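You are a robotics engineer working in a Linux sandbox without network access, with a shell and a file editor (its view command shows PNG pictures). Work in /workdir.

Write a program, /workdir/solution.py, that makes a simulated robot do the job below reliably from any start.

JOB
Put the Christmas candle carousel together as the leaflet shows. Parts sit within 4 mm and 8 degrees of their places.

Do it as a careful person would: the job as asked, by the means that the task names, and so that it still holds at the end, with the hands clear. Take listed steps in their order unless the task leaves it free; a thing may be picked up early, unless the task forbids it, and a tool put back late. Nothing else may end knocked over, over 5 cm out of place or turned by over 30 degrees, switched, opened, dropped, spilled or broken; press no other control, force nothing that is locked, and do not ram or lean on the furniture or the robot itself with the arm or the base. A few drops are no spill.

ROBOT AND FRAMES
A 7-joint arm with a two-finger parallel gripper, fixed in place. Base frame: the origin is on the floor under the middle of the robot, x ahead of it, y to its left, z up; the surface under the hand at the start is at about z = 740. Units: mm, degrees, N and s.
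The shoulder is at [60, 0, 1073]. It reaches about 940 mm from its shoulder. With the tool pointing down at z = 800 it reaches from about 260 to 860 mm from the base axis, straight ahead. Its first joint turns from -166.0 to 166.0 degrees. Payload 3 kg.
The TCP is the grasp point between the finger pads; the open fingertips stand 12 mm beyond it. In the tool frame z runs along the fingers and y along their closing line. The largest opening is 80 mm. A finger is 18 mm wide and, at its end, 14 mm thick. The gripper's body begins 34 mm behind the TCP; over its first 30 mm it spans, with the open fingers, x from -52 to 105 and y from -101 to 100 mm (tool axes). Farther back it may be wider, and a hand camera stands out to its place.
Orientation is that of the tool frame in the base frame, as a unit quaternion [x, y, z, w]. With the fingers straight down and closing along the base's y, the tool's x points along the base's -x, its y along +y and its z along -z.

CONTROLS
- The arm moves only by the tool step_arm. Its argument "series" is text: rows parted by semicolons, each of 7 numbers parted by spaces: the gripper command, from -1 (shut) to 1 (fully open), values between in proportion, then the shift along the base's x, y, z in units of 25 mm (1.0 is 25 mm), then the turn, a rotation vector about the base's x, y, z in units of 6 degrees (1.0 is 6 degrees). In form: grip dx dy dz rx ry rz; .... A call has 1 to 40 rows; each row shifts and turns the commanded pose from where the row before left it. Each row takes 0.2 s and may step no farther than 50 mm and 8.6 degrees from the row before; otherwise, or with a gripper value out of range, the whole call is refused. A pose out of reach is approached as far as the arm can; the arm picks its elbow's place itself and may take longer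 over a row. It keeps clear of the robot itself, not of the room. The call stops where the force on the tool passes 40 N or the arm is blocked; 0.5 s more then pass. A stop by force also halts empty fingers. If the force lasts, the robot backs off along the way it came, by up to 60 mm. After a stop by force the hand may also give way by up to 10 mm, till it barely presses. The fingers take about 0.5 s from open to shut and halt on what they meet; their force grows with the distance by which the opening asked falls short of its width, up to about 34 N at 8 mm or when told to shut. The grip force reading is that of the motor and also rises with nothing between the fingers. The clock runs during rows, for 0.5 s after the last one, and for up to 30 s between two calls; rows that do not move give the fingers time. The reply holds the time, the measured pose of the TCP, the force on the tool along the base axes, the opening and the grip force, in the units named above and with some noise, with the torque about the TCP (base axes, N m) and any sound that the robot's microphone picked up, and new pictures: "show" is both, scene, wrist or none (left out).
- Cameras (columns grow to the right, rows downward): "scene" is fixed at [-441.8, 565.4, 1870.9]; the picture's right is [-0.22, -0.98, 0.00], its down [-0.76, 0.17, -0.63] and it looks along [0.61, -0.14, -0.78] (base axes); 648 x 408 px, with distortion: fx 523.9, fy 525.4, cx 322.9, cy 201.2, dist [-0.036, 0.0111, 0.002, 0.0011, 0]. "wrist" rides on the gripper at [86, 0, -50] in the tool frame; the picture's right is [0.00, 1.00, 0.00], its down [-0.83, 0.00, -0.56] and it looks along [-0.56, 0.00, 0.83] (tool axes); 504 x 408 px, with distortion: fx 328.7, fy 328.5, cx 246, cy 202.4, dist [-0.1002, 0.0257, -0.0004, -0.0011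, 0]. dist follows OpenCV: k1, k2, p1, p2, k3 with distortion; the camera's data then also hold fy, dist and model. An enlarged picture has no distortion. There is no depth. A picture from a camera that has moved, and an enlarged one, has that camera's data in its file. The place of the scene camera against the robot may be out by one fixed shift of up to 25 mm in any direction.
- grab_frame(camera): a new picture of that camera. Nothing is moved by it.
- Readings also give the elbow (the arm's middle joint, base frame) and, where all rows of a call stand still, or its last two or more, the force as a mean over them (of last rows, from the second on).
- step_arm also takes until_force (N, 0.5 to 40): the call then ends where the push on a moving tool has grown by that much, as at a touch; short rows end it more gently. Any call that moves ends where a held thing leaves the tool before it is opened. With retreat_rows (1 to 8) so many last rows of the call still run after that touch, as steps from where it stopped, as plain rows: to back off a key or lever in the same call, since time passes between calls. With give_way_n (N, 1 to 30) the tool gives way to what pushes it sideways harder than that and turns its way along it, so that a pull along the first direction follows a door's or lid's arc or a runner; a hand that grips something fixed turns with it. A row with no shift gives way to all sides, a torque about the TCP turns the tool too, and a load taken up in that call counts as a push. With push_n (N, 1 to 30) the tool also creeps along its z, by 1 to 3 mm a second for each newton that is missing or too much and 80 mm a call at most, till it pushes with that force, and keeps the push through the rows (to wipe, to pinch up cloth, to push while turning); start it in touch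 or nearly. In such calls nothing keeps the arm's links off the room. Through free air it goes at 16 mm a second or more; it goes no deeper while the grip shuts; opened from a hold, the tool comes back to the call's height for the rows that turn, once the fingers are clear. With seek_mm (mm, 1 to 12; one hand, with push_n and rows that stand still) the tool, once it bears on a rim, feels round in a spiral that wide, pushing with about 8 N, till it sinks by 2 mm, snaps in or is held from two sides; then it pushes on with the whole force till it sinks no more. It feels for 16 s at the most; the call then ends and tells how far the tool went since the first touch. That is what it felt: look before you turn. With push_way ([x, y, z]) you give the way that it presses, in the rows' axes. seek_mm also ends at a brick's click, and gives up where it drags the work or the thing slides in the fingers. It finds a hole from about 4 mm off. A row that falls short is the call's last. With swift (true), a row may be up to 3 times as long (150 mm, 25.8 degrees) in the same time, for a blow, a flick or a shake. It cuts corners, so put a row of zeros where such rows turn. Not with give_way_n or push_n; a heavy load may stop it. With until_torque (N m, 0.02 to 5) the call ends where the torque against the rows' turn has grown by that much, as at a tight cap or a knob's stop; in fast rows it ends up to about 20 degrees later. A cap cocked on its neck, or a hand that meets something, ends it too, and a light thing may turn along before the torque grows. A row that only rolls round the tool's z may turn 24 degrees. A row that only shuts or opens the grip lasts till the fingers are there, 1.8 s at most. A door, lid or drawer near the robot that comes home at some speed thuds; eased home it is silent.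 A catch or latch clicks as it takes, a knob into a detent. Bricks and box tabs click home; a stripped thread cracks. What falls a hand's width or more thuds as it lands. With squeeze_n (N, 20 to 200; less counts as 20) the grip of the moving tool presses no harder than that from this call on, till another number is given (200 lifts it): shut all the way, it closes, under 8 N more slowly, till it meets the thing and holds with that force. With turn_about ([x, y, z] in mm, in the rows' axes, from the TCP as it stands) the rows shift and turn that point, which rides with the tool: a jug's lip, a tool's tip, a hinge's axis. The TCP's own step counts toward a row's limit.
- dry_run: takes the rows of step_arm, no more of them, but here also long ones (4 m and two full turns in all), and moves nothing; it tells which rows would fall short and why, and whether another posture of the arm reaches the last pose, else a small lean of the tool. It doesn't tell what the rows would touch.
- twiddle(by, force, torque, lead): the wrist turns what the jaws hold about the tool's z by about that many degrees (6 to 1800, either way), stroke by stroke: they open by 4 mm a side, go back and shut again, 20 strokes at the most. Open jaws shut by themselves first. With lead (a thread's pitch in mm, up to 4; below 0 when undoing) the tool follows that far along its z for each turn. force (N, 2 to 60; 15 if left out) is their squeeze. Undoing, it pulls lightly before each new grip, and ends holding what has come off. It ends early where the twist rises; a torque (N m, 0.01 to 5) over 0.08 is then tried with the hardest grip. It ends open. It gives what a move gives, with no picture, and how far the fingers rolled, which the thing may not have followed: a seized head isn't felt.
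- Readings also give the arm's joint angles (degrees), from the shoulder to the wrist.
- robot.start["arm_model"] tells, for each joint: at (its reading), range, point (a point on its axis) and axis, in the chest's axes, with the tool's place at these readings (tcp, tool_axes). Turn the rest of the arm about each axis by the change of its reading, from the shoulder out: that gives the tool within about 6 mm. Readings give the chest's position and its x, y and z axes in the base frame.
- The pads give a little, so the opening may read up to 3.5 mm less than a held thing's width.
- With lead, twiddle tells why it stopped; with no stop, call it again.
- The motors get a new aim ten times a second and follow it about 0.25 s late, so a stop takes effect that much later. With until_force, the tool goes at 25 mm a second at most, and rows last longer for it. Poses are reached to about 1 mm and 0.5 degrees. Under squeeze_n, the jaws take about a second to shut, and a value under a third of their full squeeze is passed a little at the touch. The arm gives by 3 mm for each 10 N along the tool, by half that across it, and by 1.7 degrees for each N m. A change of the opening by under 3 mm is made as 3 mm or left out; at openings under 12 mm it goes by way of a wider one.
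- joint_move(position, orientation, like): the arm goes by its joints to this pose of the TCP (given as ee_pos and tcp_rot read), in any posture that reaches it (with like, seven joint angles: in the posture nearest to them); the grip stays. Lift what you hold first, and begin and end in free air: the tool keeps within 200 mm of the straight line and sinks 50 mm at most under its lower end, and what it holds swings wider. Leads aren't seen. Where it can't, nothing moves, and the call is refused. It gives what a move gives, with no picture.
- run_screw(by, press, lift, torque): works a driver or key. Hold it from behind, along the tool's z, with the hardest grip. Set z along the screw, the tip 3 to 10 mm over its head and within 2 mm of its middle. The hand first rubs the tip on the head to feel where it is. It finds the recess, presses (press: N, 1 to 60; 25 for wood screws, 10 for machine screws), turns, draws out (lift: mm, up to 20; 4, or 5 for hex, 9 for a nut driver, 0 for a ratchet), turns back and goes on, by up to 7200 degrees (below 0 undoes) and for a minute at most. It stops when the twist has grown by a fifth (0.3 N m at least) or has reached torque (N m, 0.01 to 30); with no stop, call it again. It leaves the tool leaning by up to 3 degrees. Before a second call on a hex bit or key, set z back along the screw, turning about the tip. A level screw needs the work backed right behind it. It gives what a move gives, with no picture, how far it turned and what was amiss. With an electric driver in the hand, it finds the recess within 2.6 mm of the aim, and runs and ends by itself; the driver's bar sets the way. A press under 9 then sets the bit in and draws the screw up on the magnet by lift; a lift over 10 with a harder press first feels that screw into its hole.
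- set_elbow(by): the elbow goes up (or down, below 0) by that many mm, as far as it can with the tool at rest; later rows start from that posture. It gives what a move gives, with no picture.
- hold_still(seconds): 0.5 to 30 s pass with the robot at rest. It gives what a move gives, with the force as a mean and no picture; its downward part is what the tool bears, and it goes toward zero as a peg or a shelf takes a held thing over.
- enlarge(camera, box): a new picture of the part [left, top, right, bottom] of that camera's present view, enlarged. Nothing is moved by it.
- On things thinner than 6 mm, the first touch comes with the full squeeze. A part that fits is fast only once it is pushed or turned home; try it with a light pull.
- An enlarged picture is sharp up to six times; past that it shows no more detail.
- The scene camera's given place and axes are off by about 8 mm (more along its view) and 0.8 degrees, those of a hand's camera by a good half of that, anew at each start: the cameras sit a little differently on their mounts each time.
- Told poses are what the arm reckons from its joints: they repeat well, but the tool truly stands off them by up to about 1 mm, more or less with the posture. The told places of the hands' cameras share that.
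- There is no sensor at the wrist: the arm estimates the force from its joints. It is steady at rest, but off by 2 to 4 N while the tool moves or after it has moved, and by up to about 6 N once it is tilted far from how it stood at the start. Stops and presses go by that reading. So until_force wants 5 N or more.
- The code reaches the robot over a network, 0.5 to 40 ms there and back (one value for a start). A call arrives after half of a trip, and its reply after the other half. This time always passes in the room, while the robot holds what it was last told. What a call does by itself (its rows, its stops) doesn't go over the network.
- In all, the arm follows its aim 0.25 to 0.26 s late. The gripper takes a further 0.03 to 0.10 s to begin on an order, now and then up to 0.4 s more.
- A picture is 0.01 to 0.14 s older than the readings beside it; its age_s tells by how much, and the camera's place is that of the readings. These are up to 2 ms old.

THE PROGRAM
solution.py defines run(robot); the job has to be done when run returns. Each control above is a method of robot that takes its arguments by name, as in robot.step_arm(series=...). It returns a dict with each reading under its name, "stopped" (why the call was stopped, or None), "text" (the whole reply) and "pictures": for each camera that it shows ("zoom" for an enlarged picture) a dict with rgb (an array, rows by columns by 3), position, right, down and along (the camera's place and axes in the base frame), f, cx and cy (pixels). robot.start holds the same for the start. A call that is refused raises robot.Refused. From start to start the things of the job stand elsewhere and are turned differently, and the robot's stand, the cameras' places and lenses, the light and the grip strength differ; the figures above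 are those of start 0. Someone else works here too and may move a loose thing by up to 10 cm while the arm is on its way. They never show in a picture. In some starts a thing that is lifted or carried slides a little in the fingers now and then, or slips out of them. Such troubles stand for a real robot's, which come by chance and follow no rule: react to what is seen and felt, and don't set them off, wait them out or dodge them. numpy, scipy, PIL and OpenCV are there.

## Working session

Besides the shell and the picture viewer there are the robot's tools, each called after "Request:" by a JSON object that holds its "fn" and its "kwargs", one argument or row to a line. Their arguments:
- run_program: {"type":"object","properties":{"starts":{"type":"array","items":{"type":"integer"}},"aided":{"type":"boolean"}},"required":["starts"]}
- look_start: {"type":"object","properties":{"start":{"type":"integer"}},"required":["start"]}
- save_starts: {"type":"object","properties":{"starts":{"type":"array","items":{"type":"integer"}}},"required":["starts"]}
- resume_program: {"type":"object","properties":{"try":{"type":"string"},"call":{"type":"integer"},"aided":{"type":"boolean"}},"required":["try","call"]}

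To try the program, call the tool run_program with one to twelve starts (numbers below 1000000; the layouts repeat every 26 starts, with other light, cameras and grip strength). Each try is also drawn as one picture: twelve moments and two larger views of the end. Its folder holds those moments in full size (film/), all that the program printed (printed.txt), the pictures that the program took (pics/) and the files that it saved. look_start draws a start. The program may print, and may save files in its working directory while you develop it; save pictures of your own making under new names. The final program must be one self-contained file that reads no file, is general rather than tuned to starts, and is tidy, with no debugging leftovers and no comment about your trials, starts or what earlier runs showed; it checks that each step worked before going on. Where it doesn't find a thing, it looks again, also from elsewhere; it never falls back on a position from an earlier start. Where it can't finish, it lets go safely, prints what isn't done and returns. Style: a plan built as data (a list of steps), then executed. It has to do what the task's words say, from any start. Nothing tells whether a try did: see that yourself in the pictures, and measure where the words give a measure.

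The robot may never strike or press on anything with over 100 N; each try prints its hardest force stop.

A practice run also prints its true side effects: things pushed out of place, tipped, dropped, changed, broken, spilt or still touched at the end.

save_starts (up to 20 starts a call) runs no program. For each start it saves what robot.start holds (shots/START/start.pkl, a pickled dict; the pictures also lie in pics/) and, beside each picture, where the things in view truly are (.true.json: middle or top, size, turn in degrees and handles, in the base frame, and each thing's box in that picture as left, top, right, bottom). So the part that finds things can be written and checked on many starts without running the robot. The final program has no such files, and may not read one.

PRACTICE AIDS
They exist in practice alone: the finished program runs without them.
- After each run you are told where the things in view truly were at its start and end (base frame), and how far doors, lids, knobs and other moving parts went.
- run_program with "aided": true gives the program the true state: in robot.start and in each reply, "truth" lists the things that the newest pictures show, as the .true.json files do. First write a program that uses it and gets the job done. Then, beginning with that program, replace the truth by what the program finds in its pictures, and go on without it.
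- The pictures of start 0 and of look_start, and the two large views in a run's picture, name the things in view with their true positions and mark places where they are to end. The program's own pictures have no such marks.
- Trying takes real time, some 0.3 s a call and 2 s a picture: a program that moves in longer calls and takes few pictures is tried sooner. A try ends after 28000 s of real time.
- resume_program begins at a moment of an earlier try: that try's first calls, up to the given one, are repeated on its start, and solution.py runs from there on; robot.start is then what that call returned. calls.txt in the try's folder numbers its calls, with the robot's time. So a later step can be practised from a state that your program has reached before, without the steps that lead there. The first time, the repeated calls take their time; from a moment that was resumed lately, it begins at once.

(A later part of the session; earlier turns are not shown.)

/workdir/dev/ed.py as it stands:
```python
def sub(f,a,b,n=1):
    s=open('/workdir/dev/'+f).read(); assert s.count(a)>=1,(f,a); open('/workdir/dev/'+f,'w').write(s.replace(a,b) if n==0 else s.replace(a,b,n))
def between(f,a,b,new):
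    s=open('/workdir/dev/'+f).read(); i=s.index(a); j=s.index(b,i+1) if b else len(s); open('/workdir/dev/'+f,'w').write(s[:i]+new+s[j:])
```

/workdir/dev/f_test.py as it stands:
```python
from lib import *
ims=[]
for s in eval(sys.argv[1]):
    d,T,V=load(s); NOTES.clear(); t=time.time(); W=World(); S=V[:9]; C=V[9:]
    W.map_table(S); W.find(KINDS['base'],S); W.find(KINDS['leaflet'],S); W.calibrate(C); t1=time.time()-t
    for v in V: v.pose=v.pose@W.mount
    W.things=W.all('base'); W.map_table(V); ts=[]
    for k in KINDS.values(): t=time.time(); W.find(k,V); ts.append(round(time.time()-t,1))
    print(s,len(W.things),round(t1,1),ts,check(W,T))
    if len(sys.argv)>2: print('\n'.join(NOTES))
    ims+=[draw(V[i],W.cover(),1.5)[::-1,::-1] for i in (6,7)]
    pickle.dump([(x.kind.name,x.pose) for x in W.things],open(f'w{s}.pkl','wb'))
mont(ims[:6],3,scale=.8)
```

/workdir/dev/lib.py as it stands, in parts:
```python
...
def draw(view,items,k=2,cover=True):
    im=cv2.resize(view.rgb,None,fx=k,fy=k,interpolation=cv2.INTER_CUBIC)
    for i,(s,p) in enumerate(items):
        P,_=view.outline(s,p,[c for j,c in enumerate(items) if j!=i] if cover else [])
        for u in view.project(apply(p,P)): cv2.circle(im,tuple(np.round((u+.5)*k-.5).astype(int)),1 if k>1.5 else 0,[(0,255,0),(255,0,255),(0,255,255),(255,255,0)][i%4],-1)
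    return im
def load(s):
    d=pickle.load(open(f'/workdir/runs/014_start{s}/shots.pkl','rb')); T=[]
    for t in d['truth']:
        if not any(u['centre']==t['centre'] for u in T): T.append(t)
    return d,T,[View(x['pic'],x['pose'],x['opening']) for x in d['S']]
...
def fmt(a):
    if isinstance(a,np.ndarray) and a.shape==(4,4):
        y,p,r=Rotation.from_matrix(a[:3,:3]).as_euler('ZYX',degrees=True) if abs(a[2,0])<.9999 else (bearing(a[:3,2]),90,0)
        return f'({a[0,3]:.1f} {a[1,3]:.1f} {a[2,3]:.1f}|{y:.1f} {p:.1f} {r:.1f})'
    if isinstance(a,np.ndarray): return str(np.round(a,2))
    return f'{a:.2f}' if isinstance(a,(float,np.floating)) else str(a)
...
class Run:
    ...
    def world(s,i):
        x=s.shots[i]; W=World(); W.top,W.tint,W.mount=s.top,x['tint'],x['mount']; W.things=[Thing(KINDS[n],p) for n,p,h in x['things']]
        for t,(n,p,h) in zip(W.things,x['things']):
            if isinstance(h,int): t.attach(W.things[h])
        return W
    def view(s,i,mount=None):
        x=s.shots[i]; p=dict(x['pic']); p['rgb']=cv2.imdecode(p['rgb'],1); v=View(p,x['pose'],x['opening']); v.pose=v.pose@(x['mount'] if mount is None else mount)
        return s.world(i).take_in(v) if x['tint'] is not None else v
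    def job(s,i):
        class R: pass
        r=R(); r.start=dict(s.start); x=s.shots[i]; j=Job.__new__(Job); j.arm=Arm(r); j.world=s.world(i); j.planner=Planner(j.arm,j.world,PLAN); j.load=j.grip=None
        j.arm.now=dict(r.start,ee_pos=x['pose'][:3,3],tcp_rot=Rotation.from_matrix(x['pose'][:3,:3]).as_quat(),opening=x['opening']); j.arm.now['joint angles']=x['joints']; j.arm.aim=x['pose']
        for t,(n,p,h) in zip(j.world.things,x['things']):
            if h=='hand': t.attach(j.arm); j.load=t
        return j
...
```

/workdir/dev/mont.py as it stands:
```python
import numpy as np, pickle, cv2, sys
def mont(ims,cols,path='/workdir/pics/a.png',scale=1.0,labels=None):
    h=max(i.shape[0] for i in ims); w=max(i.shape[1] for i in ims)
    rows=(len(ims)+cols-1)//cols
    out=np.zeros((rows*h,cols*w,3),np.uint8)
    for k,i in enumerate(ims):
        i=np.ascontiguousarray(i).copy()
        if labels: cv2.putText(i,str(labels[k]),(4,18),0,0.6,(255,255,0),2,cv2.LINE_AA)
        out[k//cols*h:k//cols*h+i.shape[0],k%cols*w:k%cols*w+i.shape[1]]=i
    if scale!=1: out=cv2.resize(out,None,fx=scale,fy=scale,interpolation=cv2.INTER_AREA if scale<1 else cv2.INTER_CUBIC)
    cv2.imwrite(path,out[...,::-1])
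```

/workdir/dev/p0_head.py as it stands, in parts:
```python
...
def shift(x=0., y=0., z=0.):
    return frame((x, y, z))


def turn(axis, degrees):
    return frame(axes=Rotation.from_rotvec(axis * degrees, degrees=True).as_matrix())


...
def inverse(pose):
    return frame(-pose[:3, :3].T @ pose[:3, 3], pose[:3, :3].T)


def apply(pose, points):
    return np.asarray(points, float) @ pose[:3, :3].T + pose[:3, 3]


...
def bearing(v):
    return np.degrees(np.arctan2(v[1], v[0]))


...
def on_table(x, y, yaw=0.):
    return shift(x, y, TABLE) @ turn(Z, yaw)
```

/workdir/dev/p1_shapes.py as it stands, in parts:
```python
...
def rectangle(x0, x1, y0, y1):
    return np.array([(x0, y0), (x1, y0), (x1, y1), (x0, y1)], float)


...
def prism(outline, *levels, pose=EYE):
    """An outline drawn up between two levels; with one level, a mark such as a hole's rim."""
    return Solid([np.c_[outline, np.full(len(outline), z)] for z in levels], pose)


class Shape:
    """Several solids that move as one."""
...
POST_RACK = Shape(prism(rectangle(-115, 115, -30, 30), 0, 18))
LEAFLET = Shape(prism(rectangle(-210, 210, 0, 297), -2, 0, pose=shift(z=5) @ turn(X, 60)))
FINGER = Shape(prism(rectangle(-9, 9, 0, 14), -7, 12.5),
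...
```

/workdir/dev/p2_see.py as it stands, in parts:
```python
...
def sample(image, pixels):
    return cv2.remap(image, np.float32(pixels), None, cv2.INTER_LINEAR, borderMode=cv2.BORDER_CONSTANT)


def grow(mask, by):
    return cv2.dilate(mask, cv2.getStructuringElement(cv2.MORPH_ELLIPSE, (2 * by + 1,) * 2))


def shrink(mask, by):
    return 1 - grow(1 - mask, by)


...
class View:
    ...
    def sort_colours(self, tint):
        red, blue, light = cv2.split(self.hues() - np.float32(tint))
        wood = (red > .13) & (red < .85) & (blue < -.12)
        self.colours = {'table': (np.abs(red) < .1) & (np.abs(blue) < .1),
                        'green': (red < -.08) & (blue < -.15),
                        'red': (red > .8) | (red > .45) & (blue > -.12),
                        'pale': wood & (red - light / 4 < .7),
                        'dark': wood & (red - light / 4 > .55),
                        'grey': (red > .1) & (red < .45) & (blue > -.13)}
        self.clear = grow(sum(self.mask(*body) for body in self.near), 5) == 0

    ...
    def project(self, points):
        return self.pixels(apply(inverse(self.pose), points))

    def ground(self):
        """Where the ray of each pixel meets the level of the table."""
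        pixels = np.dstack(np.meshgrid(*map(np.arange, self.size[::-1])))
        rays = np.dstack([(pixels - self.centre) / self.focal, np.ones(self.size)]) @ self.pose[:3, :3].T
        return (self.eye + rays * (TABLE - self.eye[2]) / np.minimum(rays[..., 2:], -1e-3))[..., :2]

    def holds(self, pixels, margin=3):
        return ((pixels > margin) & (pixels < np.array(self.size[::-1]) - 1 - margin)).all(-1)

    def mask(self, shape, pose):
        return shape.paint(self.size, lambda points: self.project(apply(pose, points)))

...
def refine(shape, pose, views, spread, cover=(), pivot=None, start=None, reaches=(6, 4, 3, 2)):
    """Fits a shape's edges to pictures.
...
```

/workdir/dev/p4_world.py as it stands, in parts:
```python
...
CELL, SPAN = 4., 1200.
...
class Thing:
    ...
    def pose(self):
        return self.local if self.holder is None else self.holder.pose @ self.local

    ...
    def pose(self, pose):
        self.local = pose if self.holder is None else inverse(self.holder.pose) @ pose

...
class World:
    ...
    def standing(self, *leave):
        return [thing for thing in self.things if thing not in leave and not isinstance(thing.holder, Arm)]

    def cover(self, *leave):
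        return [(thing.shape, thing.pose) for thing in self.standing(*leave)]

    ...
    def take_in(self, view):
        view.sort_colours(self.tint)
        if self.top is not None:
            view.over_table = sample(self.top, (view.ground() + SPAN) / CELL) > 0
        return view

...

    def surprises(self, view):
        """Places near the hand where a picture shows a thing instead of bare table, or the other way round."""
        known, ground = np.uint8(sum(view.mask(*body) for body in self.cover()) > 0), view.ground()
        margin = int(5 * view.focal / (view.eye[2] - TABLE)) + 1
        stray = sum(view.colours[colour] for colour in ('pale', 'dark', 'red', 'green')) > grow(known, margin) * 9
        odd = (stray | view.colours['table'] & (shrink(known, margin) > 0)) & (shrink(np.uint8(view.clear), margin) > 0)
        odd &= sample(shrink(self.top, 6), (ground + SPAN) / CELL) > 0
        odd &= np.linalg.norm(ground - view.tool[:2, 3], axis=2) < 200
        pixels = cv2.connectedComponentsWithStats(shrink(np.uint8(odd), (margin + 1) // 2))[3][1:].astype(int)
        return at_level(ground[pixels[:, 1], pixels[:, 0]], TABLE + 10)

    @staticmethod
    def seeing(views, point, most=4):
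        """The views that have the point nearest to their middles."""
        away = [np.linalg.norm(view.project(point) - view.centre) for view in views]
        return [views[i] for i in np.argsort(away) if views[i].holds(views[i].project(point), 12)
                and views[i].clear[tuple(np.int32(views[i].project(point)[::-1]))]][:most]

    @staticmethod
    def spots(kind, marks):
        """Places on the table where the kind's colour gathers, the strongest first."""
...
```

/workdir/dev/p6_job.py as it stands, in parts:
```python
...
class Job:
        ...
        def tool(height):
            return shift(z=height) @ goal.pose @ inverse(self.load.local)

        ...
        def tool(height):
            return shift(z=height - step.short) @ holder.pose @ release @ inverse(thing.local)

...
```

```bash
cd /workdir/dev; python3 - <<'E'
from lib import *
ims=[]
for n,i in (('016_start22',82),('016_start3',89),('016_start3',61),('016_start12',36),('016_start12',34),('016_start12',16)):
    r=Run(n); ims.append(draw(r.view(i),r.world(i).cover(),1.0)[::-1,::-1])
    print(n,i,[(t['name'],t['centre'],t['yaw']) for t in r.shots[i]['truth'] if 'holder' in t['name'] or 'leaf' in t['name']],[(a,fmt(p)) for a,p,h in r.shots[i]['things'] if a in('vane rack','leaflet')])
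mont(ims,3)
E
sed -n '/^ 437/,/^ 590/p' ../runs/016_start3/log.txt | sed 's/ moved.*//' | cut -c1-120 | grep -v 'look #'
```

```text
016_start22 82 [] [('leaflet', '(555.4 688.3 739.8|-46.5 0.1 0.1)'), ('vane rack', '(618.8 265.5 739.9|135.0 -0.1 -0.6)')]
016_start3 89 [] [('leaflet', '(629.1 500.5 739.0|-48.8 0.1 0.1)'), ('vane rack', '(618.8 194.1 739.9|134.8 0.0 -0.4)')]
016_start3 61 [] [('leaflet', '(629.1 500.5 739.0|-48.8 0.1 0.1)'), ('vane rack', '(618.8 194.1 739.9|134.8 0.0 -0.4)')]
016_start12 36 [] [('leaflet', '(766.2 494.2 740.0|-44.1 -0.0 0.1)'), ('vane rack', '(740.8 151.6 740.2|129.6 0.2 -0.3)')]
016_start12 34 [] [('leaflet', '(766.2 494.2 740.0|-44.1 -0.0 0.1)'), ('vane rack', '(740.8 151.6 740.2|129.6 0.2 -0.3)')]
016_start12 16 [] [('leaflet', '(766.2 494.2 740.0|-44.1 -0.0 0.1)'), ('vane rack', '(740.8 151.6 740.2|129.6 0.2 -0.3)')]
 437   inserted 0.68 None [-0.6 -0.2  0.2] (413.4 457.2 933.4|134.2 0.0 -179.6)
 442   sight vane (414.0 458.0 901.5|134.3 1.1 -0.6) 0.72 255 1
 442   seated True 2.78 2.50
 442 move vane 32 7.65 (428.5 189.9 745.3|51.1 -9.4 -90.0) tool (427.5 191.9 753.5|-128.9 0.0 -180.0)
 447   sight vane (428.1 189.9 745.2|51.0 -9.3 -90.1) 0.84 250 1
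 450   gripped 31.30 (427.0 192.2 753.5|-129.2 -0.0 -179.9)
 454   sight vane (429.0 191.3 814.1|50.9 -11.5 -89.5) 0.80 147 1
 460   sight vane (743.9 78.7 809.4|134.7 -12.1 -89.9) 0.74 139 1
 465 move vane 9.40 3.14 (743.0 75.6 754.4|127.8 -0.0 -28.4) tool (732.8 70.2 775.5|127.8 -0.0 151.6)
 470   sight vane (742.7 75.5 753.7|116.5 -1.3 -30.4) 0.74 227 5
 470 move vane 18 6.54 (742.7 75.5 753.7|116.5 -1.3 -30.4) tool (736.8 74.1 777.3|-153.5 0.0 178.7)
 475   sight vane (742.5 75.5 753.1|115.8 -0.7 -29.5) 0.80 176 1
 478   gripped 17.30 (736.6 75.1 777.4|-154.1 -0.6 179.2)
 482   sight vane (741.4 75.0 823.0|115.4 -1.6 -27.4) 0.72 242 1
 486   sight vane (732.8 137.5 800.3|-131.9 0.2 -28.2) 0.75 233 1
 491 move vane 9.40 1.98 (732.8 137.8 754.6|-132.2 0.4 -27.9) tool (739.7 128.6 775.8|-132.2 0.4 152.1)
 495   sight vane (732.5 137.8 754.0|-132.4 0.0 -28.5) 0.77 204 1
 498   gripped 9.50 (739.0 128.6 775.0|-132.4 -0.0 151.6)
 502   sight vane (756.9 115.4 816.0|-132.8 -0.3 -28.5) 0.69 234 1
 508   sight vane (408.9 435.4 950.0|-167.0 -1.9 0.1) 0.66 233 1
 508   sight hub (428.6 441.4 882.9|134.1 -1.3 0.4) 0.60 80 1
 511   sight vane (409.3 436.6 926.3|-165.9 -0.4 -1.2) 0.72 229 1
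 511   sight hub (428.9 441.5 882.9|133.1 -1.0 0.6) 0.64 62 1
 513   inserted 0.76 None [-1.1 -0.3  2.8] (406.9 437.1 932.9|-166.3 -0.8 179.2)
 518   sight vane (407.0 437.0 900.9|-164.9 1.9 -0.7) 0.67 248 1
 518   seated True 1.85 2.91
 518 move vane 2.40 8.75 (549.0 171.4 745.5|-47.0 -9.5 -90.1) tool (594.1 127.3 769.6|138.0 0.0 152.5)
 523   sight vane (549.2 171.3 745.4|-47.3 -9.5 -90.2) 0.86 281 1
 526   gripped 2.00 (594.6 127.4 769.7|137.8 -0.1 152.6)
 530   sight vane (527.9 148.1 806.8|-47.3 -9.3 -89.9) 0.72 258 1
 535   sight vane (651.0 -18.5 791.0|-0.2 -9.5 -90.0) 0.71 258 1
 540 move vane 32 7.48 (651.0 -19.0 745.8|0.0 -9.4 -90.0) tool (652.0 -17.0 753.5|-0.0 0.0 180.0)
 545   sight vane (651.7 -21.8 745.7|-2.9 -9.4 -90.0) 0.49 313 5
 548   gripped 31.60 (653.0 -19.7 753.9|-2.8 -0.3 -179.8)
 552   sight vane (651.5 -21.4 814.7|-2.3 -3.4 -77.8) 0.40 299 32
 556   sight vane (731.0 139.1 810.7|-135.7 -11.1 -79.1) 0.47 304 32
 561 move vane 9.40 3.39 (733.4 138.3 754.7|-142.2 0.4 -28.0) tool (739.1 127.5 777.2|-147.9 11.0 151.4)
 565   sight vane (731.2 141.1 754.4|-136.5 0.3 -28.8) 0.78 181 1
 568   gripped 9.20 (737.9 131.1 776.7|-142.1 10.6 150.6)
 572   sight vane (754.7 115.6 815.8|-136.7 0.1 -27.8) 0.68 200 1
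 577   sight vane (443.0 425.5 949.1|-46.8 1.2 -1.3) 0.69 200 1
 577   sight hub (428.8 441.4 882.9|141.0 -1.0 0.6) 0.33 2 5
 577 LOST the hub is not where it was
 588   sight vane (447.0 432.7 949.6|-25.0 0.8 0.6) 0.72 200 1
 588   sight hub (427.3 441.8 883.3|155.2 -1.2 -0.1) 0.62 5 1
 591   sight vane (446.6 433.0 924.3|-24.8 1.2 0.2) 0.74 200 1
 591   sight hub (427.2 442.0 883.3|155.3 -1.0 -0.2) 0.60 54 1
 593   stop step_arm stopped in row 4: the force on the tool  [ 0.6 -0.8  3.5]
 593   inserted 9.69 stopped in row 4: the force on the tool changed by as much as was asked; the commanded pose now lie
 596   sight vane (446.4 433.0 924.6|-24.9 0.9 0.3) 0.73 200 1
 596   sight hub (427.0 441.7 883.4|155.7 -0.9 -0.3) 0.65 56 1
 598   stop step_arm stopped in row 4: the force on the tool  [ 0.6 -0.9  2.1]
 598   inserted 5.98 stopped in row 4: the force on the tool changed by as much as was asked; the commanded pose now lie
 601   sight vane (446.4 432.9 924.8|-24.4 0.9 0.3) 0.73 201 1
 601   sight hub (427.2 441.7 883.3|155.7 -0.9 -0.6) 0.64 57 1
 603   stop step_arm stopped in row 4: the force on the tool  [ 1.1 -1.   2.6]
 603   inserted 6.26 stopped in row 4: the force on the tool changed by as much as was asked; the commanded pose now lie
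 606   sight vane (446.1 432.7 925.2|-24.4 1.2 0.6) 0.73 201 1
 606   sight hub (427.4 441.8 883.3|157.0 -1.1 -0.8) 0.68 62 1
 608   stop step_arm stopped in row 4: the force on the tool  [0.8 0.  1.4]
 608   inserted 6.53 stopped in row 4: the force on the tool changed by as much as was asked; the commanded pose now lie
 611   sight vane (446.9 432.9 924.6|-22.9 1.2 0.5) 0.73 200 1
 611   sight hub (427.2 441.8 883.2|159.0 -0.9 -0.8) 0.60 54 1
 613   stop step_arm stopped in row 4: the force on the tool  [ 0.7 -0.7  2.4]
 613   inserted 10.38 stopped in row 4: the force on the tool changed by as much as was asked; the commanded pose now li
 616   sight vane (447.0 434.3 924.4|-21.2 0.8 1.1) 0.72 200 1
 616   sight hub (427.1 441.8 883.3|160.6 -1.0 -0.8) 0.67 61 1
 618   stop step_arm stopped in row 4: the force on the tool  [ 1.5 -1.4  1.6]
 618   inserted 6.67 stopped in row 4: the force on the tool changed by as much as was asked; the commanded pose now lie
 619 TROUBLE the vane does not go in
 619 END cpu 111.18 wall 1026.09
```

View /workdir/pics/a.png

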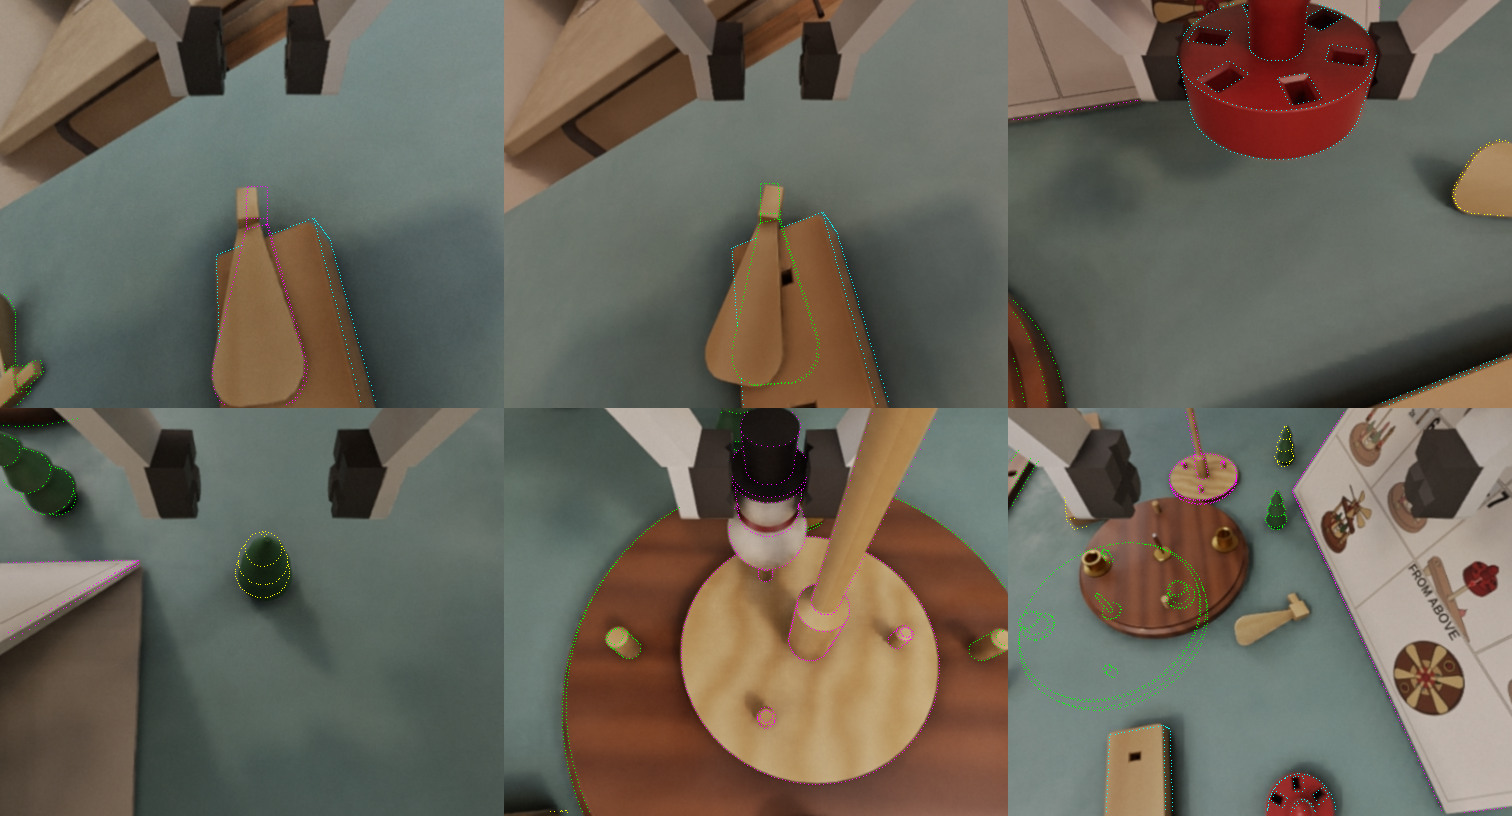

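```bash
cd /workdir/dev; cat > t.py <<'E'
from lib import *
for n in ('016_start22','016_start3','016_start12'):
    r=Run(n); N=len(r.shots); W=r.world(14)
    for name,dims in (('vane rack',[(155,25,22),(155,23,22),(155,22,22),(155,21,22),(156,22,22),(154,22,22),(155,22,21),(155,22,23)]),('post rack',[(115,30,18),(115,29,18),(115,28,18),(114,30,18),(116,30,18),(115,30,17),(115,30,19)])):
        t,=W.all(name); vs=[r.view(i,W.mount) for i in range(0,N,1 if N<50 else 2)]
        vs=[v for v in vs if v.holds(v.project(t.middle),-60)]
        out=[]
        for a,b,h in dims:
            f=refine(Shape(prism(rectangle(-a,a,-b,b),0,h)),on_table(*t.pose[:2,3],bearing(t.pose[:3,0])),vs,[5,5,0,0,0,3],reaches=(8,5,3,2,2)); out.append(f'{a},{b},{h}:{f.support:.2f}')
        print(n,name,len(vs),*out)
r=Run('016_start12'); v=r.view(36); W=r.world(36); L,=W.all('leaflet'); g=v.ground()
for u in ((139,155),(137,300),(134,405)):
    x,y=503-u[0],407-u[1]; print(apply(inverse(L.pose),np.r_[g[y,x],TABLE+2]))
im=cv2.imread('/workdir/start0/pics/000_scene.png')
E
python3 t.py; grep -A3 -i leaflet /workdir/shots/3/pics/*scene*.true.json | head -30
```

```text
016_start22 vane rack 15 155,25,22:0.61 155,23,22:0.39 155,22,22:0.26 155,21,22:0.25 156,22,22:0.24 154,22,22:0.25 155,22,21:0.25 155,22,23:0.39
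016_start22 post rack 21 115,30,18:0.63 115,29,18:0.45 115,28,18:0.46 114,30,18:0.62 116,30,18:0.62 115,30,17:0.63 115,30,19:0.56
016_start3 vane rack 16 155,25,22:0.67 155,23,22:0.46 155,22,22:0.22 155,21,22:0.22 156,22,22:0.21 154,22,22:0.22 155,22,21:0.47 155,22,23:0.37
016_start3 post rack 23 115,30,18:0.58 115,29,18:0.40 115,28,18:0.41 114,30,18:0.58 116,30,18:0.56 115,30,17:0.60 115,30,19:0.49
016_start12 vane rack 14 155,25,22:0.65 155,23,22:0.47 155,22,22:0.38 155,21,22:0.34 156,22,22:0.38 154,22,22:0.37 155,22,21:0.33 155,22,23:0.38
016_start12 post rack 11 115,30,18:0.59 115,29,18:0.51 115,28,18:0.45 114,30,18:0.60 116,30,18:0.57 115,30,17:0.59 115,30,19:0.57
[-208.63    0.32    2.09]
[-210.91   80.36    1.94]
[-211.58  131.21    1.84]
```

```bash
cd /workdir/dev; python3 - <<'E'
from ed import *
sub('p1_shapes.py',"LEAFLET = Shape(prism(rectangle(-210, 210, 0, 297), -2, 0, pose=shift(z=5) @ turn(X, 60)))",
"""LEAFLET = Shape(prism(rectangle(-210, 210, 0, 297), -2, 0, pose=shift(z=5) @ turn(X, 60)),
                prism(rectangle(-210, 210, 2, 160), 0, 2))""")
sub('p2_see.py',"""                        'grey': (red > .1) & (red < .45) & (blue > -.13)}
""","""                        'grey': (red > .1) & (red < .45) & (blue > -.13),
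                        'warm': red > .25}
""")
between('p4_world.py','    def surprises(','    @staticmethod\n    def seeing','''    def strays(self, view):
        """Places round the hand where a picture shows something that no known thing explains."""
        def margin(point):
            return int(5 * view.focal / max(np.linalg.norm(point - view.eye, axis=-1).min(), 50)) + 1

        ground, thick = view.ground(), margin(view.eye * (1, 1, 0) + TABLE * Z)
        odd = (view.colours['warm'] | view.colours['green']) & (shrink(np.uint8(view.clear), thick) > 0)
        odd &= sample(shrink(self.top, 6), (ground + SPAN) / CELL) > 0
        odd &= np.linalg.norm(ground - view.tool[:2, 3], axis=2) < 200
        for thing in self.standing():
            odd &= grow(view.mask(thing.shape, thing.pose), margin(thing.cloud)) == 0
        pixels = cv2.connectedComponentsWithStats(shrink(np.uint8(odd), (thick + 1) // 2))[3][1:].astype(int)
        return ground[pixels[:, 1], pixels[:, 0]]

''')
E
cat > t.py <<'E'
from lib import *
for n in ('016_start22','016_start3','016_start12'):
    r=Run(n)
    for i in range(14,min(108,len(r.shots))):
        j=r.job(i); W=j.world; v=r.view(i)
        if j.load: v.near.append((j.load.shape,j.load.pose)); W.take_in(v)
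        s=W.strays(v)
        if len(s): print(n,i,r.shots[i]['call'],np.round(s[:2,:2]).tolist())
E
python3 t.py; python3 f_test.py "[0,5,17]"
```

```text
016_start22 82 425 [[677.0, 196.0]]
016_start3 89 470 [[678.0, 134.0], [737.0, 153.0]]
016_start12 14 50 [[618.0, 470.0]]
016_start12 15 58 [[536.0, 494.0], [687.0, 422.0]]
016_start12 16 61 [[688.0, 438.0], [614.0, 466.0]]
016_start12 17 65 [[613.0, 478.0]]
016_start12 18 73 [[538.0, 495.0], [687.0, 421.0]]
016_start12 19 76 [[689.0, 438.0], [614.0, 465.0]]
016_start12 20 80 [[620.0, 479.0]]
016_start12 21 87 [[620.0, 480.0]]
016_start12 23 102 [[533.0, 499.0]]
016_start12 24 109 [[532.0, 497.0]]
016_start12 25 112 [[505.0, 497.0]]
016_start12 26 115 [[605.0, 473.0]]
016_start12 27 118 [[549.0, 517.0]]
0 20 3.8 [0.0, 1.5, 1.3, 1.5, 0.9, 0.6, 0.5, 0.5, 0.6, 0.3, 0.3, 12.3] []
5 20 4.0 [0.0, 1.8, 1.3, 1.3, 1.1, 0.5, 0.5, 0.4, 0.6, 0.3, 0.3, 12.2] ['turntable@[528.0, 669.0] t0 e1.3 a51']
17 20 3.6 [0.0, 2.1, 1.1, 1.3, 0.7, 0.4, 0.5, 0.4, 0.5, 0.3, 0.4, 11.2] ['vane@[840.0, -79.0] t90 e2.7 a6']
```

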